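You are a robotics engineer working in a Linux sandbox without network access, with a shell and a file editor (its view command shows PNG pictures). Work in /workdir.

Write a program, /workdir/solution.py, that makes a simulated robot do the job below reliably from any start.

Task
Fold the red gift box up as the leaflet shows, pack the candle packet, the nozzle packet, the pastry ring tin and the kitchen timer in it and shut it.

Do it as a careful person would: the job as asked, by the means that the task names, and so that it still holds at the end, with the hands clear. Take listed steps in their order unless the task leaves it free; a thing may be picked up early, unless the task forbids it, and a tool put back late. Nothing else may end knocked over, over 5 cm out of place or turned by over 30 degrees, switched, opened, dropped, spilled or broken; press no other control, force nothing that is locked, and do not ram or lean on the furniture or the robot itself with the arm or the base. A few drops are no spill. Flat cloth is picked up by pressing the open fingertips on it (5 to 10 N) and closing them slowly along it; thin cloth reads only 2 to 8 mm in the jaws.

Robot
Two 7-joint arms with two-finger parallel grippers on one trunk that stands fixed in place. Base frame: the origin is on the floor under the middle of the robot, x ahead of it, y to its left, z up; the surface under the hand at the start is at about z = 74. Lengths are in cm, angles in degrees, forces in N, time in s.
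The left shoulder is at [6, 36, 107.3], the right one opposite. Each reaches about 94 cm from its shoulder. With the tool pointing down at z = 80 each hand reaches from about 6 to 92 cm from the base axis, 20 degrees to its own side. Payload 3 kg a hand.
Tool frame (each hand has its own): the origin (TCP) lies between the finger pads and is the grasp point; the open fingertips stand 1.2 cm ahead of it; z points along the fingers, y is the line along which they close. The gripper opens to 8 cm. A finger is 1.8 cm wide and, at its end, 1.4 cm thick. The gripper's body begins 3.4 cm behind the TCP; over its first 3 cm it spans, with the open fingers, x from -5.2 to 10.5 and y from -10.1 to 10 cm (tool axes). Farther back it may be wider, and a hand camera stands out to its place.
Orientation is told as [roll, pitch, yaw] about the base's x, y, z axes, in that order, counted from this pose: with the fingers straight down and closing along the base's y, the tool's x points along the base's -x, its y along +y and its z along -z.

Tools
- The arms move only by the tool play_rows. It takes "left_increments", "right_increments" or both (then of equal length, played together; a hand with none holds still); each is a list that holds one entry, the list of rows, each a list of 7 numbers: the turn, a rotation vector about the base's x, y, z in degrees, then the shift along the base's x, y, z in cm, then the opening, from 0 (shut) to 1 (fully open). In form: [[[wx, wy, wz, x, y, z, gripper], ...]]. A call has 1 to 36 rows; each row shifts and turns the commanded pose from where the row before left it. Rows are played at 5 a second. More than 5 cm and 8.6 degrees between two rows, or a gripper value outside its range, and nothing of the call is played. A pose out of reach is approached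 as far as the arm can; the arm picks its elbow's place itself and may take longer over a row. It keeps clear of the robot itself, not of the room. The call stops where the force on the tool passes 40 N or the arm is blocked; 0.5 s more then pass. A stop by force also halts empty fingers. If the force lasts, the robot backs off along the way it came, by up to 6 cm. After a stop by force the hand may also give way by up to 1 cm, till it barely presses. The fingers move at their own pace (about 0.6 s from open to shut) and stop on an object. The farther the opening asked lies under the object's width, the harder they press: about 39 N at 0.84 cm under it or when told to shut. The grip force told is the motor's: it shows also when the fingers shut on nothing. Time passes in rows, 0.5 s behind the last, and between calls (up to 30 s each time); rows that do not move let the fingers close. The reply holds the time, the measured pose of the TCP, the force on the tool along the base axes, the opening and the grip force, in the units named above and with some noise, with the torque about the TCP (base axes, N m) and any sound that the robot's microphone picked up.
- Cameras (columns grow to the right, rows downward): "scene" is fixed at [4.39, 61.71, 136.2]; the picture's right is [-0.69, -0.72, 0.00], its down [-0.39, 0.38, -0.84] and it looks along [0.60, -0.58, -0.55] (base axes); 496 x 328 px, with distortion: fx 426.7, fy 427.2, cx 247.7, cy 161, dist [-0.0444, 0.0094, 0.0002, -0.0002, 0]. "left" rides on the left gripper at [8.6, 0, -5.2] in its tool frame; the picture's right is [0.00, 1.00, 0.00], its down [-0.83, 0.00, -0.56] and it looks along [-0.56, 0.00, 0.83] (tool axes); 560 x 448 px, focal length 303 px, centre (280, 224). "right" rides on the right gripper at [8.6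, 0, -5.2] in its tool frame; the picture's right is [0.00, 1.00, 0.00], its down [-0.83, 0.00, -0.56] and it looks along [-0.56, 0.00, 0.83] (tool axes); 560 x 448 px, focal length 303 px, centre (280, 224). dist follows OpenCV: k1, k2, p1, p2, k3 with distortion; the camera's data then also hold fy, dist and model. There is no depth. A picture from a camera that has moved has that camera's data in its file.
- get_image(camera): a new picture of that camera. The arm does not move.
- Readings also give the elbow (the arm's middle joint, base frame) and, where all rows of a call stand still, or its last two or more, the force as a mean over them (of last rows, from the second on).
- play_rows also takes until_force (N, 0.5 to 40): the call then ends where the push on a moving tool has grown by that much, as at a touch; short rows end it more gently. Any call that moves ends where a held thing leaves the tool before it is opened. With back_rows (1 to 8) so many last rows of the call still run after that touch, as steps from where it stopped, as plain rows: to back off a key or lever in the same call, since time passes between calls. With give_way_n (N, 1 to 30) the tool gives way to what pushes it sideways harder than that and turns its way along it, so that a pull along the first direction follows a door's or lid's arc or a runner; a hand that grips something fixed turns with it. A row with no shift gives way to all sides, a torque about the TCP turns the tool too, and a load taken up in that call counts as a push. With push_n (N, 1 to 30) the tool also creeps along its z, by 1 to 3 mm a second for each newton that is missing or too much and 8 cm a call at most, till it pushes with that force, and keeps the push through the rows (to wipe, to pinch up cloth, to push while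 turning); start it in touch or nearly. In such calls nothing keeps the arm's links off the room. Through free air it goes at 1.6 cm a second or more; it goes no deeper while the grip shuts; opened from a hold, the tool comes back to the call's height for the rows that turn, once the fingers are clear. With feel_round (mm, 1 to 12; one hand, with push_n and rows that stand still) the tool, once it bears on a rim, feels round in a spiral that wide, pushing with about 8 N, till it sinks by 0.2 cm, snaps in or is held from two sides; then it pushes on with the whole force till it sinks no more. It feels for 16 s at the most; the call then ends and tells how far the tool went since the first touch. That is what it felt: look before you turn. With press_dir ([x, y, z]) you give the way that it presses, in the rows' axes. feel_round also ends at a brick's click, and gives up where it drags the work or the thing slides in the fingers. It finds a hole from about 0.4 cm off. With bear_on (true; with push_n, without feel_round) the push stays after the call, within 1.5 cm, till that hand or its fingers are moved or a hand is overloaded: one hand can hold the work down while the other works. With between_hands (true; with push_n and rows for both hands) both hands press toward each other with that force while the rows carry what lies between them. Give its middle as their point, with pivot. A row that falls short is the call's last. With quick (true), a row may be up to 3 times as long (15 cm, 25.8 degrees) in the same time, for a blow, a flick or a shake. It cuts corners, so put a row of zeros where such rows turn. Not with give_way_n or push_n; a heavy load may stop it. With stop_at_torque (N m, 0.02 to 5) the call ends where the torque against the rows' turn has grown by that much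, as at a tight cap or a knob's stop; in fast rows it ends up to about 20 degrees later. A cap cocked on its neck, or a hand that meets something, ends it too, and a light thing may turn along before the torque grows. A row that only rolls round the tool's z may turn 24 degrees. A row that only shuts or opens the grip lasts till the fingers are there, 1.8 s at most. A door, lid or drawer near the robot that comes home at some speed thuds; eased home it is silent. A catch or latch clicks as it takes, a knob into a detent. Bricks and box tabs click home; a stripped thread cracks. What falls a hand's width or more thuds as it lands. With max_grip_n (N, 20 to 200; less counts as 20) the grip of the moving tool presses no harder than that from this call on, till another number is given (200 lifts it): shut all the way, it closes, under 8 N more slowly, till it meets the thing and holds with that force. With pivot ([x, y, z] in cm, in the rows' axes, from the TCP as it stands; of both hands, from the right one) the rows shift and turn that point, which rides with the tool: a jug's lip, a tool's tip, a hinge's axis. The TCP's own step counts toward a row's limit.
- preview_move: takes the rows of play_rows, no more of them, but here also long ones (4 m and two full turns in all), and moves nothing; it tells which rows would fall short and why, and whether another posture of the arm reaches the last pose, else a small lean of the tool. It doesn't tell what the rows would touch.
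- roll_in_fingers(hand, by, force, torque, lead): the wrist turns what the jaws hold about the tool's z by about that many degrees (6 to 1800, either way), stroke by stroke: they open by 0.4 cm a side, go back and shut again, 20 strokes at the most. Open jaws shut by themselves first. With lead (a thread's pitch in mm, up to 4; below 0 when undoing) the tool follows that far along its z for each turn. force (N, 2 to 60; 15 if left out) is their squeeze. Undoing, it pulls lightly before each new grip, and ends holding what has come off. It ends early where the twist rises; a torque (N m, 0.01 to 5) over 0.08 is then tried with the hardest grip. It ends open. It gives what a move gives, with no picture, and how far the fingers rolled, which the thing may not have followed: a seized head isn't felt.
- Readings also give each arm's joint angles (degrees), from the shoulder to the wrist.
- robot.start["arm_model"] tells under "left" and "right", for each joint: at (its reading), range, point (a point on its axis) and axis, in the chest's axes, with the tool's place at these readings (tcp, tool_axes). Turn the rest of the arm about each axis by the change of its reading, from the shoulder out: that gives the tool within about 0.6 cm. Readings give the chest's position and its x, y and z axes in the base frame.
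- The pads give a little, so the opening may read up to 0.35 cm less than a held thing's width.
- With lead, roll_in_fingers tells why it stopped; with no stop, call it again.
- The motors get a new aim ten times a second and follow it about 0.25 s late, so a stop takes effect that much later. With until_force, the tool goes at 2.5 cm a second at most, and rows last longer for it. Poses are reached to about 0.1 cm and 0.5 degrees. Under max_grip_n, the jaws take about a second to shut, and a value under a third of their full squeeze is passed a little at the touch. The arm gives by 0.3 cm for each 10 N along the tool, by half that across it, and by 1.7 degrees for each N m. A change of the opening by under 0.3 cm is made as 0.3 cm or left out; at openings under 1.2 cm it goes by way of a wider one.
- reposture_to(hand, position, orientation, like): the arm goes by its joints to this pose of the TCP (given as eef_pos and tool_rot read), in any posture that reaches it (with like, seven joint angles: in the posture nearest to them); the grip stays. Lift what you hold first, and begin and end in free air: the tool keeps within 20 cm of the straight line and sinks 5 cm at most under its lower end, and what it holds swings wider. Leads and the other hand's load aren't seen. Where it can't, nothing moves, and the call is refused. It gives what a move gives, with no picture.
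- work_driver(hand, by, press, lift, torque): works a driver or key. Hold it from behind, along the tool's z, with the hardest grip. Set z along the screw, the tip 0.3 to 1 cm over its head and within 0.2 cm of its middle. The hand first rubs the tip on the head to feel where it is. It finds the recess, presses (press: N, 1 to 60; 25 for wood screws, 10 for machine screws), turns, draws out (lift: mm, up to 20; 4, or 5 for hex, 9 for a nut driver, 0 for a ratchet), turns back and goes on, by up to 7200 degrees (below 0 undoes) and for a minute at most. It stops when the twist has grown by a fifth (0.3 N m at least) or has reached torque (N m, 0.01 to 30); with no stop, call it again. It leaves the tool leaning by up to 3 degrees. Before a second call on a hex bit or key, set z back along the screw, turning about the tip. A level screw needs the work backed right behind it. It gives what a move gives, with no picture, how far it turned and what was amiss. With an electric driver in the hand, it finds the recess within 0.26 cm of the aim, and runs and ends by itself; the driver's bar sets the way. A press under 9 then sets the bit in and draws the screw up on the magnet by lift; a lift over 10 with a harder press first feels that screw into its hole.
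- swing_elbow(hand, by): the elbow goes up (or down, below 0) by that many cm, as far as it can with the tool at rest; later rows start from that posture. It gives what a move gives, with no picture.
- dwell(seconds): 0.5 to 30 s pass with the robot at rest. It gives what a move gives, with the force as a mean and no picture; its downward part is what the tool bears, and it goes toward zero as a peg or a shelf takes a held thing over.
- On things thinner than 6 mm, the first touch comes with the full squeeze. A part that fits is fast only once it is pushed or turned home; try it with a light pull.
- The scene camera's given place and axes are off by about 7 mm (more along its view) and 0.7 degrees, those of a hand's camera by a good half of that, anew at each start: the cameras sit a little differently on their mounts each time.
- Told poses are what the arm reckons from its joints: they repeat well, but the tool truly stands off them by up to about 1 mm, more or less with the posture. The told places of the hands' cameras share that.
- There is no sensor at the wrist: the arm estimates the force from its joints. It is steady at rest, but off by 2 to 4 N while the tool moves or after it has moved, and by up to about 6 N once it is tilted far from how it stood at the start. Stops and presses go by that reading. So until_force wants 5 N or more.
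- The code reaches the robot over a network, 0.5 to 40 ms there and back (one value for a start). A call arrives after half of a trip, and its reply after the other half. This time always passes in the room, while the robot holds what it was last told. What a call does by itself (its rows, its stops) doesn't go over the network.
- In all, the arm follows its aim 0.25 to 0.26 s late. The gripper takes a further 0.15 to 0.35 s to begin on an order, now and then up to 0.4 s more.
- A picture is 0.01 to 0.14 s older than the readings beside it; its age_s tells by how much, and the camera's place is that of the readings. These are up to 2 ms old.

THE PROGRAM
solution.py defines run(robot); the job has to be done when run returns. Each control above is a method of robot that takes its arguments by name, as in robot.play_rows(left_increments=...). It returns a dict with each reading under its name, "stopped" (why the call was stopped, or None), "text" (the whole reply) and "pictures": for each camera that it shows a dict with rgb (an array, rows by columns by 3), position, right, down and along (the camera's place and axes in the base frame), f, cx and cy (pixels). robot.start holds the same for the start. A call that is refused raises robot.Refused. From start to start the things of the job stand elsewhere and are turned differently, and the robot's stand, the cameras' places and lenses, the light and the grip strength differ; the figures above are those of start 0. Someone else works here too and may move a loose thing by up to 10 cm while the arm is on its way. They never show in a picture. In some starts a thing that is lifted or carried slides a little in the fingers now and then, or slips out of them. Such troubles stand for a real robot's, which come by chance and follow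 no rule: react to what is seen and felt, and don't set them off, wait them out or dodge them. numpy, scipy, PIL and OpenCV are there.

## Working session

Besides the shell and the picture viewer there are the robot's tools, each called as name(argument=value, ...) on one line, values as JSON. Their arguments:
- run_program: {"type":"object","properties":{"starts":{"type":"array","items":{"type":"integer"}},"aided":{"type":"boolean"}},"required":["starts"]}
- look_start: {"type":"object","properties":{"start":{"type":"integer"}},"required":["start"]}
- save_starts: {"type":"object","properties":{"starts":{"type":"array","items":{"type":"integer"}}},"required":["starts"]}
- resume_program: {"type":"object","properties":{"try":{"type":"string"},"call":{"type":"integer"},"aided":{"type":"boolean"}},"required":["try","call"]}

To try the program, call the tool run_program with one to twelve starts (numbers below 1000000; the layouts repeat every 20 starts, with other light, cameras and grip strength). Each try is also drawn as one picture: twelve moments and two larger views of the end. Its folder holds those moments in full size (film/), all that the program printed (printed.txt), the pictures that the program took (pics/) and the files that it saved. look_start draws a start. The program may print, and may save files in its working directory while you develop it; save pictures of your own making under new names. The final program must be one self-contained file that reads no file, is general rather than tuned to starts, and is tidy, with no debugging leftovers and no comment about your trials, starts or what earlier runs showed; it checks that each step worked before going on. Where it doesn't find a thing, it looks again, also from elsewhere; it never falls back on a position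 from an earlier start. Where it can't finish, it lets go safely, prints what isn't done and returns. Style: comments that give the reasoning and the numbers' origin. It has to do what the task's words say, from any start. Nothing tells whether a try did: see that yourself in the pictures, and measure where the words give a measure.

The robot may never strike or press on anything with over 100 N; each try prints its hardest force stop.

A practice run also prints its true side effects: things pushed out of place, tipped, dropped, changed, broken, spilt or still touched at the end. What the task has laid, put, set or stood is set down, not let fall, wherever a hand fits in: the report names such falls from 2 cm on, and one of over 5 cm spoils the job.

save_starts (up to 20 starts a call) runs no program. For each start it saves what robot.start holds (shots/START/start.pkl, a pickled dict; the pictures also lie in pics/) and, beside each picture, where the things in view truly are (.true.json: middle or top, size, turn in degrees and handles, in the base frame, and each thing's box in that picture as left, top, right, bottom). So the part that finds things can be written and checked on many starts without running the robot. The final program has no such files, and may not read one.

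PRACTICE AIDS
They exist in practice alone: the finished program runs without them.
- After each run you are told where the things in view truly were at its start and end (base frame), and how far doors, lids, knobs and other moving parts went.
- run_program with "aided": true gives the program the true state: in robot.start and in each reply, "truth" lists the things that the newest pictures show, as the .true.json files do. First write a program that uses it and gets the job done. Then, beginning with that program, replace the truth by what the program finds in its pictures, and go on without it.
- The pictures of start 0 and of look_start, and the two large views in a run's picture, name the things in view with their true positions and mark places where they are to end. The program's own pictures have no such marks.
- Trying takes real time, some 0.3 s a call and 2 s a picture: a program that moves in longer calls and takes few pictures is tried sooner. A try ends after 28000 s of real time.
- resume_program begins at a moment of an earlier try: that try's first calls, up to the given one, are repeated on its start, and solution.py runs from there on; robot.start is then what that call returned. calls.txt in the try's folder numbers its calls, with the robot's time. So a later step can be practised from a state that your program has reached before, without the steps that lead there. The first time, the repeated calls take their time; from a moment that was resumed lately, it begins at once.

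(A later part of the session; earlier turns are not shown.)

```bash
cd /workdir && ls -la . src ex && wc -l src/*
```

```text
.:
total 108
drwxr-xr-x  9 agent agent  4096 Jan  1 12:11 .
drwxr-xr-x 22 root  root   4096 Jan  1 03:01 ..
drwxr-xr-x  2 agent agent  4096 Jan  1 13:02 ex
-rw-r--r--  1 agent agent  5272 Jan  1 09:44 fake.py
-rw-r--r--  1 agent agent   527 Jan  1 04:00 lay.py
-rw-r--r--  1 agent agent    44 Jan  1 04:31 mk.sh
-rw-r--r--  1 agent agent   720 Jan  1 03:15 mont.py
drwxr-xr-x  2 agent agent  4096 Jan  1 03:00 pics
drwxr-xr-x 69 agent agent  4096 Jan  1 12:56 runs
-rw-r--r--  1 agent agent  1275 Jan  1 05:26 scan.py
drwxr-xr-x 22 agent agent  4096 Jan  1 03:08 shots
-rw-r--r--  1 agent agent 30588 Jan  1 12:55 solution.py
drwxr-xr-x  2 agent agent  4096 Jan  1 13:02 src
drwxr-xr-x  3 agent agent  4096 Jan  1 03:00 start0
-rw-r--r--  1 agent agent   935 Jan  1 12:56 t.py
-rw-r--r--  1 agent agent   890 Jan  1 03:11 tools.py
drwxr-xr-x  2 agent agent  4096 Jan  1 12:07 v

ex:
total 65668
drwxr-xr-x 2 agent agent     4096 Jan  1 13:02 .
drwxr-xr-x 9 agent agent     4096 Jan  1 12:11 ..
-rw-r--r-- 1 agent agent     1733 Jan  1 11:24 arms.py
-rw-r--r-- 1 agent agent      819 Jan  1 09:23 click.py
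-rw-r--r-- 1 agent agent     2213 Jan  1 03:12 e1.py
-rw-r--r-- 1 agent agent     1373 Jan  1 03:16 e2.py
-rw-r--r-- 1 agent agent     1249 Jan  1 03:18 e3.py
-rw-r--r-- 1 agent agent     1303 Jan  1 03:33 e4.py
-rw-r--r-- 1 agent agent     1440 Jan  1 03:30 e5.py
-rw-r--r-- 1 agent agent     1472 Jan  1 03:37 e6.py
-rw-r--r-- 1 agent agent      888 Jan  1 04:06 e7.py
-rw-r--r-- 1 agent agent     1369 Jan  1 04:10 e8.py
-rw-r--r-- 1 agent agent      920 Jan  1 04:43 e9.py
-rw-r--r-- 1 agent agent     1114 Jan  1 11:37 f1.py
-rw-r--r-- 1 agent agent      307 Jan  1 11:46 f2.py
-rw-r--r-- 1 agent agent      504 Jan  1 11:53 f3.py
-rw-r--r-- 1 agent agent     1641 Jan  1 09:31 kin.py
-rw-r--r-- 1 agent agent     5555 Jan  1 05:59 lib.py
-rw-r--r-- 1 agent agent     1250 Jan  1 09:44 plan.py
-rw-r--r-- 1 agent agent       56 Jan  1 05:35 r1.py
-rw-r--r-- 1 agent agent      156 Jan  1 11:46 r2.py
-rw-r--r-- 1 agent agent      407 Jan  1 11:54 r3.py
-rw-r--r-- 1 agent agent      213 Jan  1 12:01 r4.py
-rw-r--r-- 1 agent agent      520 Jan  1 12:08 r5.py
-rw-r--r-- 1 agent agent      838 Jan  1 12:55 r6.py
-rw-r--r-- 1 agent agent 67039532 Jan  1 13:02 rooms.pkl
-rw-r--r-- 1 agent agent     3485 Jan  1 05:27 s1.py
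-rw-r--r-- 1 agent agent     4478 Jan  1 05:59 s2.py
-rw-r--r-- 1 agent agent     3867 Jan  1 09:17 s3.py
-rw-r--r-- 1 agent agent     3520 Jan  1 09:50 s4.py
-rw-r--r-- 1 agent agent     4079 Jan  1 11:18 s5.py
-rw-r--r-- 1 agent agent     4747 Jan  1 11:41 s6.py
-rw-r--r-- 1 agent agent     1810 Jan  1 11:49 s7.py
-rw-r--r-- 1 agent agent     2516 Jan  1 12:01 s8.py
-rw-r--r-- 1 agent agent     1263 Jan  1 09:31 t1.py
-rw-r--r-- 1 agent agent     1258 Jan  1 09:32 t2.py
-rw-r--r-- 1 agent agent     1335 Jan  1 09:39 t3.py
-rw-r--r-- 1 agent agent     1112 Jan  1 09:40 t4.py
-rw-r--r-- 1 agent agent      909 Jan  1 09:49 t5.py
-rw-r--r-- 1 agent agent     1262 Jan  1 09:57 t6.py
-rw-r--r-- 1 agent agent      487 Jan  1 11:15 t7.py
-rw-r--r-- 1 agent agent      650 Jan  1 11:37 t8.py
-rw-r--r-- 1 agent agent      444 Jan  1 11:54 t9.py
-rw-r--r-- 1 agent agent      509 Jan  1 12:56 v1.py
-rw-r--r-- 1 agent agent     1599 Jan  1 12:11 v2.py
-rw-r--r-- 1 agent agent      867 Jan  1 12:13 v3.py
-rw-r--r-- 1 agent agent     1721 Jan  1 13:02 v4.py

src:
total 88
drwxr-xr-x 2 agent agent  4096 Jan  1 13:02 .
drwxr-xr-x 9 agent agent  4096 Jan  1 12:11 ..
-rw-r--r-- 1 agent agent  1547 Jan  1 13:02 a_head.py
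-rw-r--r-- 1 agent agent  3414 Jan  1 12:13 b_box.py
-rw-r--r-- 1 agent agent  6510 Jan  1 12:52 c_arm.py
-rw-r--r-- 1 agent agent  9716 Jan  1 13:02 e_vision.py
-rw-r--r-- 1 agent agent  6210 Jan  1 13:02 e_world.py
-rw-r--r-- 1 agent agent  9144 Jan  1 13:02 f_robot.py
-rw-r--r-- 1 agent agent  5745 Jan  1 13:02 g_plan.py
-rw-r--r-- 1 agent agent 12771 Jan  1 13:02 h_tray.py
-rw-r--r-- 1 agent agent  7666 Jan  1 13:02 i_lid.py
   54 src/a_head.py
   69 src/b_box.py
  126 src/c_arm.py
  198 src/e_vision.py
   98 src/e_world.py
  201 src/f_robot.py
  110 src/g_plan.py
  263 src/h_tray.py
  169 src/i_lid.py
 1288 total
```

```bash
cd /workdir && cat src/a_head.py src/b_box.py src/c_arm.py
```

```text
"""Fold the red gift box as its leaflet shows, pack the four goods and shut it.

Lengths are in cm, angles in degrees, forces in N.  Most motions are written in the box's own
frame: the origin is on the table under the middle of the base panel, v points to the front
wall, u runs across the box and z is up.  The lid lies toward -v.
"""
from collections import namedtuple
from itertools import product

import cv2
import numpy as np
from scipy.ndimage import binary_opening, distance_transform_edt, map_coordinates
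from scipy.optimize import least_squares
from scipy.spatial.transform import Rotation

TABLE = 74.0                                # height of the table top, from the task
HANDS = ('left', 'right')
OTHER = {'left': 'right', 'right': 'left'}
SIGN = {'left': 1, 'right': -1}             # the side of the box (in v) that a hand works from
U, V, UP = np.eye(3)
DOWN = np.diag([-1.0, 1.0, -1.0])           # the tool's axes at roll = pitch = yaw = 0


class Trouble(Exception):
    """A step cannot be finished."""


def vec(*values):
    return np.array(values, float)


def unit(v):
    return v / np.linalg.norm(v)


def cos(degrees):
    return np.cos(np.radians(degrees))


def sin(degrees):
    return np.sin(np.radians(degrees))


def turn(axis, degrees):
    """Rotation matrix about a unit axis."""
    return cv2.Rodrigues(np.radians(degrees) * np.asarray(axis, float))[0]


def heading(v):
    return np.degrees(np.arctan2(v[1], v[0]))


def wrap(degrees, period=360):
    return (degrees + period / 2) % period - period / 2


# ---------------------------------------------------------------------------------------------
# The box: rigid card panels on hinges.  Sizes were measured on pictures of the flat blank.
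# ---------------------------------------------------------------------------------------------
CARD = 0.3                                  # thickness; hinges lie in the middle of the card
SIDE_U, WALL_V, WALL = 7.65, 8.15, 4.92     # hinges of the sides and walls; their height
EAR_V = 7.82                                # hinges of the ears
TOP_V, INNER_V, FRONT_END = 13.07, 13.74, 18.4
LID, WING_U, WING, FLAP = 15.28, 7.18, 4.02, 3.84
LID_V = -WALL_V - WALL
FLAP_V = LID_V - LID
DOUBLE_V = 7.81                             # middle of the finished double front wall


def _panels():
    """name -> (parent, point on the hinge, direction away from it, outline), all as they lie flat."""
    def both(half):
        return half + [(-u, v) for u, v in reversed(half)]

    panels = {
        'base': (None, None, None, both([(SIDE_U, -WALL_V), (SIDE_U, WALL_V)])),
        'front': ('base', WALL_V * V, V, both([(SIDE_U, WALL_V), (SIDE_U, TOP_V)])),
        'top': ('front', TOP_V * V, V, both([(7.33, TOP_V), (7.33, INNER_V)])),
        'inner': ('top', INNER_V * V, V, both([(7.33, INNER_V), (7.0, FRONT_END), (5.9, FRONT_END),
                                               (5.7, 18.69), (2.76, 18.69), (2.56, FRONT_END)])),
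        'back': ('base', -WALL_V * V, -V, both([(SIDE_U, -WALL_V), (SIDE_U, LID_V)])),
        'lid': ('back', LID_V * V, -V, both([(WING_U, LID_V), (WING_U, FLAP_V)])),
        'flap': ('lid', FLAP_V * V, -V, both([(6.65, FLAP_V), (5.5, FLAP_V - FLAP)]))}
    for name, s in (('near', -1), ('far', 1)):
        def mirrored(points):
            return [(s * u, v) for u, v in points]

        edge, wing = SIDE_U + WALL, WING_U + WING
        panels[name + ' side'] = ('base', s * SIDE_U * U, s * U, mirrored(
            [(SIDE_U, -EAR_V), (edge, -EAR_V), (edge, EAR_V), (SIDE_U, EAR_V)]))
        for end, f, reach in (('front', 1, 13.78), ('back', -1, 13.44)):
            panels[f'{name} {end} ear'] = (name + ' side', f * EAR_V * V, f * V, mirrored(
                [(7.95, f * EAR_V), (12.32, f * EAR_V), (12.32, f * (reach - 1.95)),
                 (11.3, f * reach), (7.95, f * reach)]))
        panels[name + ' wing'] = ('lid', s * WING_U * U, s * U, mirrored(
            [(WING_U, -13.6), (8.2, -13.9), (9.2, -14.8), (10.2, -16.15), (wing, -18.1),
             (wing, -25.95), (WING_U, -27.47)]))
    return {name: (*p[:3], np.array([(u, v, 0.0) for u, v in p[3]])) for name, p in panels.items()}


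PANELS = _panels()
POSE = ('x', 'y', 'yaw')


def flat_box(x, y, yaw):
    """A box is a dict of its place on the table and the angle of each crease."""
    return dict({name: 0.0 for name in PANELS if name != 'base'}, x=x, y=y, yaw=yaw)


def box_frame(box):
    return turn(UP, box['yaw']), vec(box['x'], box['y'], TABLE)


def panel_frames(box):
    """name -> (rotation, shift) that takes a panel from its flat outline to the robot's base frame."""
    R, t = box_frame(box)
    frames = {'base': (R, t + UP * CARD / 2)}
    for name, (parent, hinge, out, _) in PANELS.items():
        if parent:
            R, t = frames[parent]
            fold = turn((out[1], -out[0], 0), box[name])
            frames[name] = (R @ fold, t + R @ (hinge - fold @ hinge))
    return frames


# ---------------------------------------------------------------------------------------------
# Poses of the tool, and a model of the arms to check a motion on before it is played
# ---------------------------------------------------------------------------------------------
Pose = namedtuple('Pose', 'p R opening')    # the TCP, the tool's axes as columns, the jaws in cm
TIP = 1.2                                   # the fingertips' end stands this far ahead of the TCP
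FINGER = 1.4                                # thickness of a finger at its end


def axes(z, camera):
    """Tool axes with the fingers along z and the camera (the tool's x) toward a side."""
    x = unit(camera - (camera @ z) * z)
    return np.c_[x, np.cross(z, x), z]


def leaning(toward, degrees, camera):
    """Fingers down, with the hand's body leaning toward a side."""
    return axes(-UP * cos(degrees) - toward * sin(degrees), camera)


def tool(point, R, opening, aside=0 * U):
    """The pose that puts the fingers' end on a point: its middle, or `aside` along the jaws."""
    offset = np.sign(aside @ R[:, 1]) * np.linalg.norm(aside)
    return Pose(np.asarray(point, float) - R @ (0, offset, TIP), R, opening)


def shifted(pose, by):
    return pose._replace(p=pose.p + by)


def at_height(pose, z):
    return pose._replace(p=vec(*pose.p[:2], z))


def moved(pose, R, t):
    return Pose(R @ pose.p + t, R @ pose.R, pose.opening)


# Denavit-Hartenberg rows (a, d, alpha) with the distances between the axes in
# robot.start['arm_model']; the angle of a row is SENSE * reading + ZERO.
LINKS = ((0, 0, 0), (0, 0, -90), (0, 31.6, 90), (8.25, 0, 90), (-8.25, 38.4, -90), (0, 0, 90), (8.8, 0, 90))
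SENSE, ZERO = vec(1, 1, 1, -1, 1, -1, 1), vec(0, 0, 0, 0, 0, 180, 45)
# Balls (x, y, z, radius) that cover each link and the gripper, sized from pictures of the robot.
LINK_BALLS = (
    ((0, 0, 0, 6), (0, -7, 0, 6), (0, 0, -12, 6), (0, 0, -18, 6)),
    ((0, 0, 7, 6), (0, -6, 0, 6), (0, -12, 0, 6), (0, -17, 0, 6)),
    ((0, 0, -12, 6), (0, 0, -6, 6), (8.25, 0, 0, 5.7), (8.25, 5.5, 0, 5.7), (4, 3, -2, 5.7)),
    ((0, 0, 0, 5.7), (0, 0, 5.5, 5.7), (-8.25, 6, 0, 5.7), (-8.25, 10, 0, 5.7), (-4, 3, 3, 5.7)),
    ((0, 0, -22, 5.7), (0, 3, -19, 5.3), (0, 6, -15, 4.3), (0, 8, -10, 3.8), (0, 8.5, -5, 4.2),
     (0, 8, 0, 5.2), (0, 5, 0, 5.2)),
    ((0, 0, 0, 5), (0, 0, 2, 5), (8.8, 0, 0, 4.7), (8.8, 4, 0, 4.6), (8.8, -3, 0, 4.6), (4.4, 1.5, 0, 5)),
    ((0, 0, 7.5, 4.6), (4.3, 4.3, 8, 3.2)))
GRIPPER_BALLS = ([(0, y, z, 2.5) for y in np.linspace(-7.6, 7.6, 6) for z in (-5.8, -8.5)]
                 + [(9, 0, -6.5, 2.0), (5, 0, -8, 2), (-3.8, 0, -5.4, 2), (-3.8, 0, -7.3, 2), (0, 0, 0, 1.4)])
ARM_BALLS = sum(map(len, LINK_BALLS[:6]))   # the balls after these are fixed to the tool


class Arm:
    """Kinematics for many postures at once; `q` holds a row of seven readings for each."""

    def __init__(self, hand, start):
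        self.low, self.high = np.array(start['arm_model'][hand]['range'], float).T
        # An elbow under 20 degrees is all but straight; the wrist's axes line up at 0.
        self.usable = np.maximum(self.low, (-180, -180, -180, 20, -180, 0, -360))
        self.shoulder = vec(6, 36 * SIGN[hand], 107.3)
        self.root = np.diag(vec(1, -SIGN[hand], 1, 1))      # the left arm mirrors the right one
        self.root[:3, 3] = self.shoulder
        self.fixed = [np.block([[turn(U, alpha), vec(a, -d * sin(alpha), d * cos(alpha))[:, None]],
                                [vec(0, 0, 0, 1)]]) for a, d, alpha in LINKS]
        self.to_tool = np.eye(4)
        p, R, _ = measured(start, hand)
        flange = self.frames(np.array([start[hand + '_joint angles']]))[0, 6]
        self.to_tool = np.linalg.inv(flange) @ np.block([[R, p[:, None]], [vec(0, 0, 0, 1)]])

    def frames(self, q):
        """The frames of the seven links and of the tool."""
        angles = SENSE * q + ZERO
        c, s = cos(angles)[..., None], sin(angles)[..., None]
        frames, T = np.empty((len(q), 8, 4, 4)), np.tile(self.root, (len(q), 1, 1))
        for i, fixed in enumerate(self.fixed):
            T = (T.reshape(-1, 4) @ fixed).reshape(-1, 4, 4)
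            x, y = T[..., 0].copy(), T[..., 1].copy()
            T[..., 0], T[..., 1] = c[:, i] * x + s[:, i] * y, c[:, i] * y - s[:, i] * x
            frames[:, i] = T
        frames[:, 7] = T @ self.to_tool
        return frames

    def solve(self, q, p, R, rounds):
        """Least joint motion toward the poses, as the robot's own; returns q and the miss in cm."""
        for _ in range(rounds):
            frames = self.frames(q)[:, :, :3]
            spin = frames[:, :7, :, 2] * (SENSE * self.root[1, 1])[:, None]
            tcp, now = frames[:, 7, :, 3], frames[:, 7, :, :3]
            J = np.concatenate([np.cross(spin, tcp[:, None] - frames[:, :7, :, 3]) / 30, spin], 2)
            error = np.c_[(p - tcp) / 30, np.cross(now, R, axis=1).sum(2) / 2]
            error *= np.minimum(1, 0.4 / (np.linalg.norm(error, axis=1, keepdims=True) + 1e-9))
            step = J @ np.linalg.solve(J.transpose(0, 2, 1) @ J + 1e-3 * np.eye(6), error[..., None])
            q = np.clip(q + np.degrees(step[..., 0]), self.low, self.high)
        reached = self.frames(q)[:, 7, :3]
        return q, (np.linalg.norm(reached[..., 3] - p, axis=1)
                   + 15 * np.linalg.norm(reached[..., :3] - R, axis=(1, 2)))

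    def margin(self, q):
        return np.minimum(q - self.usable, self.high - q).min(-1)

    def balls(self, q):
        frames = self.frames(q)[:, :, :3]
        groups = [np.array(group, float) for group in (*LINK_BALLS, GRIPPER_BALLS)]
        centres = [np.c_[g[:, :3], np.ones(len(g))] @ frames[:, i].transpose(0, 2, 1) for i, g in enumerate(groups)]
        radii = np.vstack(groups)[:, 3:]
        return np.concatenate([np.concatenate(centres, 1), np.tile(radii, (len(q), 1, 1))], 2)


def measured(reply, hand):
    R = Rotation.from_euler('xyz', reply[hand + '_tool_rot'], degrees=True).as_matrix() @ DOWN
    return Pose(vec(*reply[hand + '_eef_pos']), R, reply[hand + '_grip_width'])


def arm_gap(left, right):
    """Least gap between two arms' balls over a motion; the grippers' gap is the motion's own affair."""
    a, b = left[..., :3], right[..., :3]
    squares = (a ** 2).sum(-1)[..., None] + (b ** 2).sum(-1)[:, None] - 2 * a @ b.transpose(0, 2, 1)
    gaps = np.sqrt(np.maximum(squares, 0)).min(0) - left[0, :, 3:] - right[0, :, 3]
    gaps[ARM_BALLS:, ARM_BALLS:] = np.inf
    return gaps.min()
```

```bash
cd /workdir && cat src/e_vision.py src/e_world.py
```

```text
# ---------------------------------------------------------------------------------------------
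# Vision
# ---------------------------------------------------------------------------------------------
class View:
    """A picture with its camera.  `mount` corrects the camera's told place (cm) and axes (degrees)."""

    def __init__(self, picture, mount, robot_balls=()):
        self.rgb = cv2.GaussianBlur(picture['rgb'].astype(np.float32), (0, 0), 0.7)
        self.told = np.array([picture[k] for k in ('right', 'down', 'along')], float).T
        self.told_place = np.array(picture['position'], float)
        self.focus, self.centre = picture['f'], vec(picture['cx'], picture['cy'])
        self.correct(mount)
        red, green, blue = self.rgb.transpose(2, 0, 1)
        # The card's red is over twice its green and blue; the pink packet, the floor and the
        # table stay well under 1.8 times.
        self.red = red > 1.8 * np.maximum(green, blue) + 4
        self.redness = red - green
        hidden = np.zeros(self.red.shape, np.uint8)
        for ball in robot_balls:
            depth = (ball[:3] - self.place) @ self.axes[:, 2]
            if depth > ball[3] + 1:
                at = self.project(ball[:3])
                size = self.focus * ball[3] * np.linalg.norm(ball[:3] - self.place) / depth ** 2
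                if np.abs(at).max() < 2000:
                    cv2.circle(hidden, (int(at[0]), int(at[1])), int(size), 1, -1)
        self.hidden = hidden.astype(bool) & ~self.red
        self.evidence = np.where(self.red, 1.0, np.where(self.hidden, 0.0, -1.0)).astype(np.float32)

    def correct(self, mount):
        self.place = self.told_place + self.told @ mount[:3]
        self.axes = self.told @ cv2.Rodrigues(np.radians(mount[3:]))[0]

    def project(self, points):
        d = (points - self.place) @ self.axes
        return self.centre + self.focus * d[..., :2] / np.maximum(d[..., 2:], 0.5)

    def on_plane(self, pixels, z):
        """Where the rays through the pixels meet a level plane."""
        xy = (np.asarray(pixels, float) - self.centre) / self.focus
        rays = xy @ self.axes[:, :2].T + self.axes[:, 2]
        return self.place + rays * (z - self.place[2]) / np.minimum(rays[..., 2:], -0.05)

    def sample(self, image, pixels):
        """Interpolated values at an (n, m, 2) array of pixels; NaN outside the picture."""
        x, y = pixels.astype(np.float32).transpose(2, 0, 1)
        return cv2.remap(image, x, y, cv2.INTER_LINEAR, borderValue=(np.nan,) * 3)

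    def face(self, frame, points):
        """Points of a panel, on the face that is turned to the camera."""
        R, t = frame
        return (points + UP * np.sign((self.place - t) @ R[:, 2]) * CARD / 2) @ R.T + t

    def silhouette(self, frames):
        mask = np.zeros(self.red.shape, np.uint8)
        for name, panel in PANELS.items():
            corners = self.project(self.face(frames[name], panel[3]))
            cv2.fillPoly(mask, [np.round(corners * 8).astype(np.int32)], 1, shift=3)
        return mask


def _rim(outline, step=0.5):
    """Points along a panel's outline, clear of its corners, and their tangents."""
    points, tangents = [], []
    for a, b in zip(outline, np.roll(outline, -1, 0)):
        n = int(np.linalg.norm(b - a) / step) - 1
        points += [a + (b - a) * (k + 1) / (n + 1) for k in range(n)]
        tangents += [unit(b - a)] * max(n, 0)
    return np.reshape(points, (-1, 3)), np.reshape(tangents, (-1, 3))


RIMS = {name: _rim(panel[3]) for name, panel in PANELS.items()}


def overlap(views, box):
    """Red pixels that the box would cover, less the other pixels that it would cover."""
    frames = panel_frames(box)
    return sum(float(view.evidence[view.silhouette(frames) > 0].sum()) for view in views)


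def rough_fit(views, box, free):
    """Climb to the best overlap, in steps that halve from 4 cm, 12 degrees of yaw, 24 of a crease."""
    best = overlap(views, box)
    for scale in (1, 0.5, 0.25, 0.12):
        improved = True
        while improved:
            improved = False
            for key in free:
                strides = (1, -1) if key in POSE or scale < 1 else (1, -1, 2, -2, 3, -3)
                for step in np.array(strides) * scale * {'x': 4, 'y': 4, 'yaw': 12}.get(key, 24):
                    trial = dict(box, **{key: box[key] + step})
                    # A crease has to earn its move, so that one that is out of sight stays put.
                    score = overlap(views, trial) if key in POSE or -8 < trial[key] < 130 else -np.inf
                    if score > best + (1 if key in POSE else 25):
                        box, best, improved = trial, score, True
    return box


def rim_pixels(view, frames, along=0.0):
    return view.project(np.vstack([view.face(frames[name], points + along * tangents)
                                   for name, (points, tangents) in RIMS.items()]))


def match_edges(view, box, reach):
    """For the rim points on the box's silhouette: the nearby edge of the red area in the picture.

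    Returns their indices, their outward normals, the edges' pixels, and how many were in sight.
    """
    frames = panel_frames(box)
    at = rim_pixels(view, frames)
    normal = (rim_pixels(view, frames, 0.1) - at)[:, ::-1] * (1, -1)
    normal /= np.linalg.norm(normal, axis=1, keepdims=True) + 1e-9
    mask = view.silhouette(frames).astype(np.float32)

    def across(image, offsets):
        return view.sample(image, at[:, None] + normal[:, None] * np.asarray(offsets, float)[:, None])

    sides = across(mask, (-2.5, 2.5))
    normal *= np.where(sides[:, :1] < sides[:, 1:], -1, 1)
    on_rim = (across(mask, (-5, -2.5)).min(1) > 0.9) & (across(mask, (2.5, 5, 8)).max(1) < 0.1)
    on_rim &= across(view.hidden.astype(np.float32), (0, 3)).max(1) < 0.1
    offsets = np.arange(-reach, reach + 0.1, 0.5)
    fall = np.nan_to_num(across(view.redness, offsets - 1) - across(view.redness, offsets + 1))
    is_edge = (across(view.evidence, offsets - 2.5) > 0) & (across(view.evidence, offsets + 2.5) < 0)
    peak = np.where(is_edge, fall, 0).argmax(1)
    near_peak = np.clip(fall, 0, None) ** 2 * (np.abs(offsets - offsets[peak, None]) <= 1.5)
    shift = near_peak @ offsets / (near_peak.sum(1) + 1e-9)
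    found = np.flatnonzero(on_rim & is_edge.any(1) & (fall[np.arange(len(at)), peak] > 8))
    return found, normal[found], (at + normal * shift[:, None])[found], int(on_rim.sum())


def fine_fit(views, start, spread, build):
    """Least squares on the silhouette's edges.

    `build` turns the unknowns into a box, `spread` says how far each may be from `start`.
    Returns the unknowns and the share of the rim in sight that lies within 2 pixels of an edge.
    """
    x = np.array(start, float)
    for reach in (9, 7, 5, 4, 3, 3):
        box = build(x)
        matches = [match_edges(view, box, reach) for view in views]

        def misses(unknowns):
            frames = panel_frames(build(unknowns))
            return np.concatenate([((rim_pixels(view, frames)[i] - edge) * normal).sum(1)
                                   for view, (i, normal, edge, _) in zip(views, matches)])

        miss = misses(x)
        J = np.array([(misses(x + 0.02 * e) - miss) / 0.02 for e in np.eye(len(x))]).T
        # Neighbouring points err together, so each counts as if it were 3 pixels uncertain.
        weight = 1 / (1 + (miss / (0.3 * reach)) ** 2) / 9
        prior = 1 / np.square(spread)
        x -= np.linalg.solve(J.T * weight @ J + np.diag(prior), J.T * weight @ miss + prior * (x - start))
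    return x, np.sum(np.abs(misses(x)) < 2) / max(60, sum(m[3] for m in matches))


def fit_box(views, box, creases=()):
    """The box's place and the named creases as the views show them, and the fit's quality."""
    box = rough_fit(views, box, POSE + tuple(creases))
    # The other creases may have crept by a degree or two.
    spread = [{'x': 3, 'y': 3, 'yaw': 8}.get(key, 15 if key in creases else 1) for key in box]
    x, quality = fine_fit(views, list(box.values()), spread, lambda x: dict(zip(box, x)))
    return dict(zip(box, x)), quality


def find_blank(views):
    """The flat blank, from the largest red patch on the table; None if there is none."""
    patches = []
    for view in views:
        count, labels, stats, _ = cv2.connectedComponentsWithStats(view.red.astype(np.uint8))
        if count > 1:
            pixels = np.argwhere(labels == 1 + stats[1:, cv2.CC_STAT_AREA].argmax())[:, ::-1]
            patches.append(view.on_plane(pixels[::7], TABLE + CARD)[:, :2])
    points = max(patches, key=len, default=())
    if len(points) < 500:
        return None
    long_way = np.linalg.eigh(np.cov(points.T))[1][:, 1]
    # The middle of the blank's area lies 6.5 cm from the base's middle, toward the lid.
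    guesses = [flat_box(*(points.mean(0) + 6.5 * d), wrap(heading(d) - 90)) for d in (long_way, -long_way)]
    return max((rough_fit(views, guess, POSE) for guess in guesses), key=lambda box: overlap(views, box))


def calibrate(views, box):
    """Fit the blank and both cameras' mounts together; `views` maps a hand to its views.

    The blank is flat, of known shape and seen with the wrists turned differently, which fixes all
    six errors of a mount.  The task puts them near 0.4 cm and 0.4 degrees.
    """
    def build(x):
        for hand, mount in zip(HANDS, (x[3:9], x[9:])):
            for view in views[hand]:
                view.correct(mount)
        return flat_box(*x[:3])

    x, quality = fine_fit(views['left'] + views['right'], [box[key] for key in POSE] + [0] * 12,
                          [3, 3, 8] + [0.4] * 12, build)
    return build(x), {'left': x[3:9], 'right': x[9:]}, quality


Good = namedtuple('Good', 'hue length width coloured')
# Hue in degrees, size in cm, and the heights between which the colour shows: the tin's body is grey.
GOODS = {'kitchen timer': Good(46, 5.5, 5.5, (0, 2.1)), 'nozzle packet': Good(337, 6.2, 4.4, (0, 2.1)),
         'candle packet': Good(218, 6.6, 4.2, (0, 2.0)), 'pastry ring tin': Good(130, 5.3, 5.3, (1.4, 2.1))}
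Sighting = namedtuple('Sighting', 'p yaw miss')     # middle of the underside; miss of the fit in cm
FLOOR = 0.35                                # the tray's floor and the box's lie this high
COMPASS = np.c_[cos(np.arange(0, 360, 15)), sin(np.arange(0, 360, 15))]


def footprint(good, x, y, yaw):
    if good.length == good.width:
        return COMPASS * good.width / 2 + (x, y)
    corners = np.array([(1, 1), (-1, 1), (-1, -1), (1, -1)]) * (good.length / 2, good.width / 2)
    return corners @ turn(UP, yaw)[:2, :2].T + (x, y)


def find_good(view, name):
    """The patch of the good's colour whose outline is most like the good's; None if there is none."""
    good = GOODS[name]
    hue, saturation, value = cv2.cvtColor(view.rgb, cv2.COLOR_RGB2HSV).transpose(2, 0, 1)
    mask = ((np.abs(wrap(hue - good.hue)) < 13) & (saturation > 0.3) & (value > 30)).astype(np.uint8)
    mask = cv2.morphologyEx(cv2.medianBlur(mask, 3), cv2.MORPH_CLOSE, np.ones((5, 5), np.uint8))
    found = []
    for contour in cv2.findContours(mask, cv2.RETR_EXTERNAL, cv2.CHAIN_APPROX_NONE)[0]:
        pixels = contour[:, 0].astype(float)
        middle = view.on_plane(pixels.mean(0), TABLE + 1.4)
        cm_per_pixel = (middle - view.place) @ view.axes[:, 2] / view.focus
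        if not 2.5 < np.ptp(pixels, axis=0).max() * cm_per_pixel < 12:
            continue
        extent = (pixels @ COMPASS.T).max(0) + 0.5

        def misses(unknowns):
            outline = footprint(good, *unknowns)
            corners = np.vstack([np.c_[outline, np.full(len(outline), TABLE + FLOOR + z)] for z in good.coloured])
            return ((view.project(corners) @ COMPASS.T).max(0) - extent) * cm_per_pixel

        for yaw in (0, 45, 90, 135) if good.length > good.width else (0,):
            fit = least_squares(misses, (*middle[:2], yaw), x_scale=(1, 1, 20))
            found.append(Sighting(vec(*fit.x[:2], TABLE + FLOOR), fit.x[2], np.sqrt(np.mean(fit.fun ** 2))))
    return min((s for s in found if s.miss < 0.9), key=lambda s: s.miss, default=None)


class Room:
    """The table's front edge, and a map in 1 cm cells of the things that stand on the table."""
    X, Y = np.arange(15.0, 110), np.arange(-80.0, 60)

    def __init__(self, views, box, goods):
        cells = np.dstack([*np.meshgrid(self.X, self.Y, indexing='ij'), np.full((self.X.size, self.Y.size), TABLE)])
        changes, seen, bare = [], [], []
        for view in views:
            pixels = view.project(cells)
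            off_blank = distance_transform_edt(view.silhouette(panel_frames(box)) == 0)
            # Bare table is the smooth area round the blank.  The faintest outline of a thing, the
            # leaflet's, changes the brightness by 6 % a pixel, the grain by under 1 %.
            colour = np.log(cv2.GaussianBlur(view.rgb, (0, 0), 1.3) + 1)
            smooth = np.hypot(*np.gradient(colour, axis=(0, 1))).max(2) < 0.025
            areas = cv2.connectedComponents((smooth & ~view.hidden).astype(np.uint8), connectivity=4)[1]
            around = np.bincount(areas[(off_blank > 4) & (off_blank < 9)], minlength=areas.max() + 1)
            table = (around > 0.1 * around.sum())[areas] & (areas > 0) | (off_blank < 5)
            bare.append(view.sample(table.astype(np.float32), pixels) > 0.5)
            seen.append(view.sample(view.hidden.astype(np.float32), pixels) == 0)
            colour = view.sample(np.where((off_blank < 5)[..., None], np.nan, colour), pixels)
            changes.append(np.abs(colour[2:] - colour[:-2]).sum(2))
        # The robot stands square to the table: the edge is the last row, short of the blank's middle,
        # along three quarters of which the colour changes by more than the table's own mottling.
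        rows = [(x, np.percentile(row[row > 0], 25)) for x, row in zip(self.X[1:], np.hstack(changes))
                if x < box['x'] - 8 and np.sum(row > 0) > 40]
        self.edge = max((x for x, change in rows if change > 0.1), default=box['x'] - 10)
        # A cell is taken where no camera sees bare table; an unseen cell is like the nearest seen one.
        bare = np.any(bare, 0) | (cells[..., 0] < self.edge + 2)
        taken = binary_opening(np.any(seen, 0) & ~bare, np.ones((3, 3)))
        taken = distance_transform_edt(~taken) < distance_transform_edt(~bare)
        # The tray reaches 16 cm from the goods' middle and stands 2.5 cm high with them.  All else is
        # taken to rise like the leaflet, which leans back by 33 degrees and is 27 cm high.
        on_tray = np.linalg.norm(cells - np.mean(goods, 0), axis=2) < 18
        height = np.where(on_tray, 2.5, np.minimum(1 + 1.6 * distance_transform_edt(taken), 27))
        self.distances = distance_transform_edt(~(taken[..., None] & (np.arange(45) < height[..., None])))

    def distance(self, points):
        """From the nearest thing; the map errs by about 1 cm on the safe side."""
        cells = np.moveaxis(points - (self.X[0], self.Y[0], TABLE), -1, 0)
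        return map_coordinates(self.distances, cells, order=1, mode='nearest')

    def clearance(self, balls):
        """Of an arm's balls from the things, and from the unknown room beyond 90 cm to either side."""
        return (np.minimum(self.distance(balls[..., :3]), 90 - np.abs(balls[..., 1])) - balls[..., 3]).min()

    def leeway(self, box):
        """Least distance of the box, with its lid laid flat, from the things on the table."""
        frames = panel_frames(dict(box, back=0, lid=0))
        return self.distance(np.vstack([RIMS[name][0][::3] @ R.T + t for name, (R, t) in frames.items()])).min()

    def bears(self, box):
        """Whether the box stands on the table as far as the root of its lid, where hands press."""
        R, t = box_frame(box)
        return min((R @ (u, v, 0) + t)[0] for u in (-SIDE_U, SIDE_U) for v in (WALL_V, -19)) > self.edge
```

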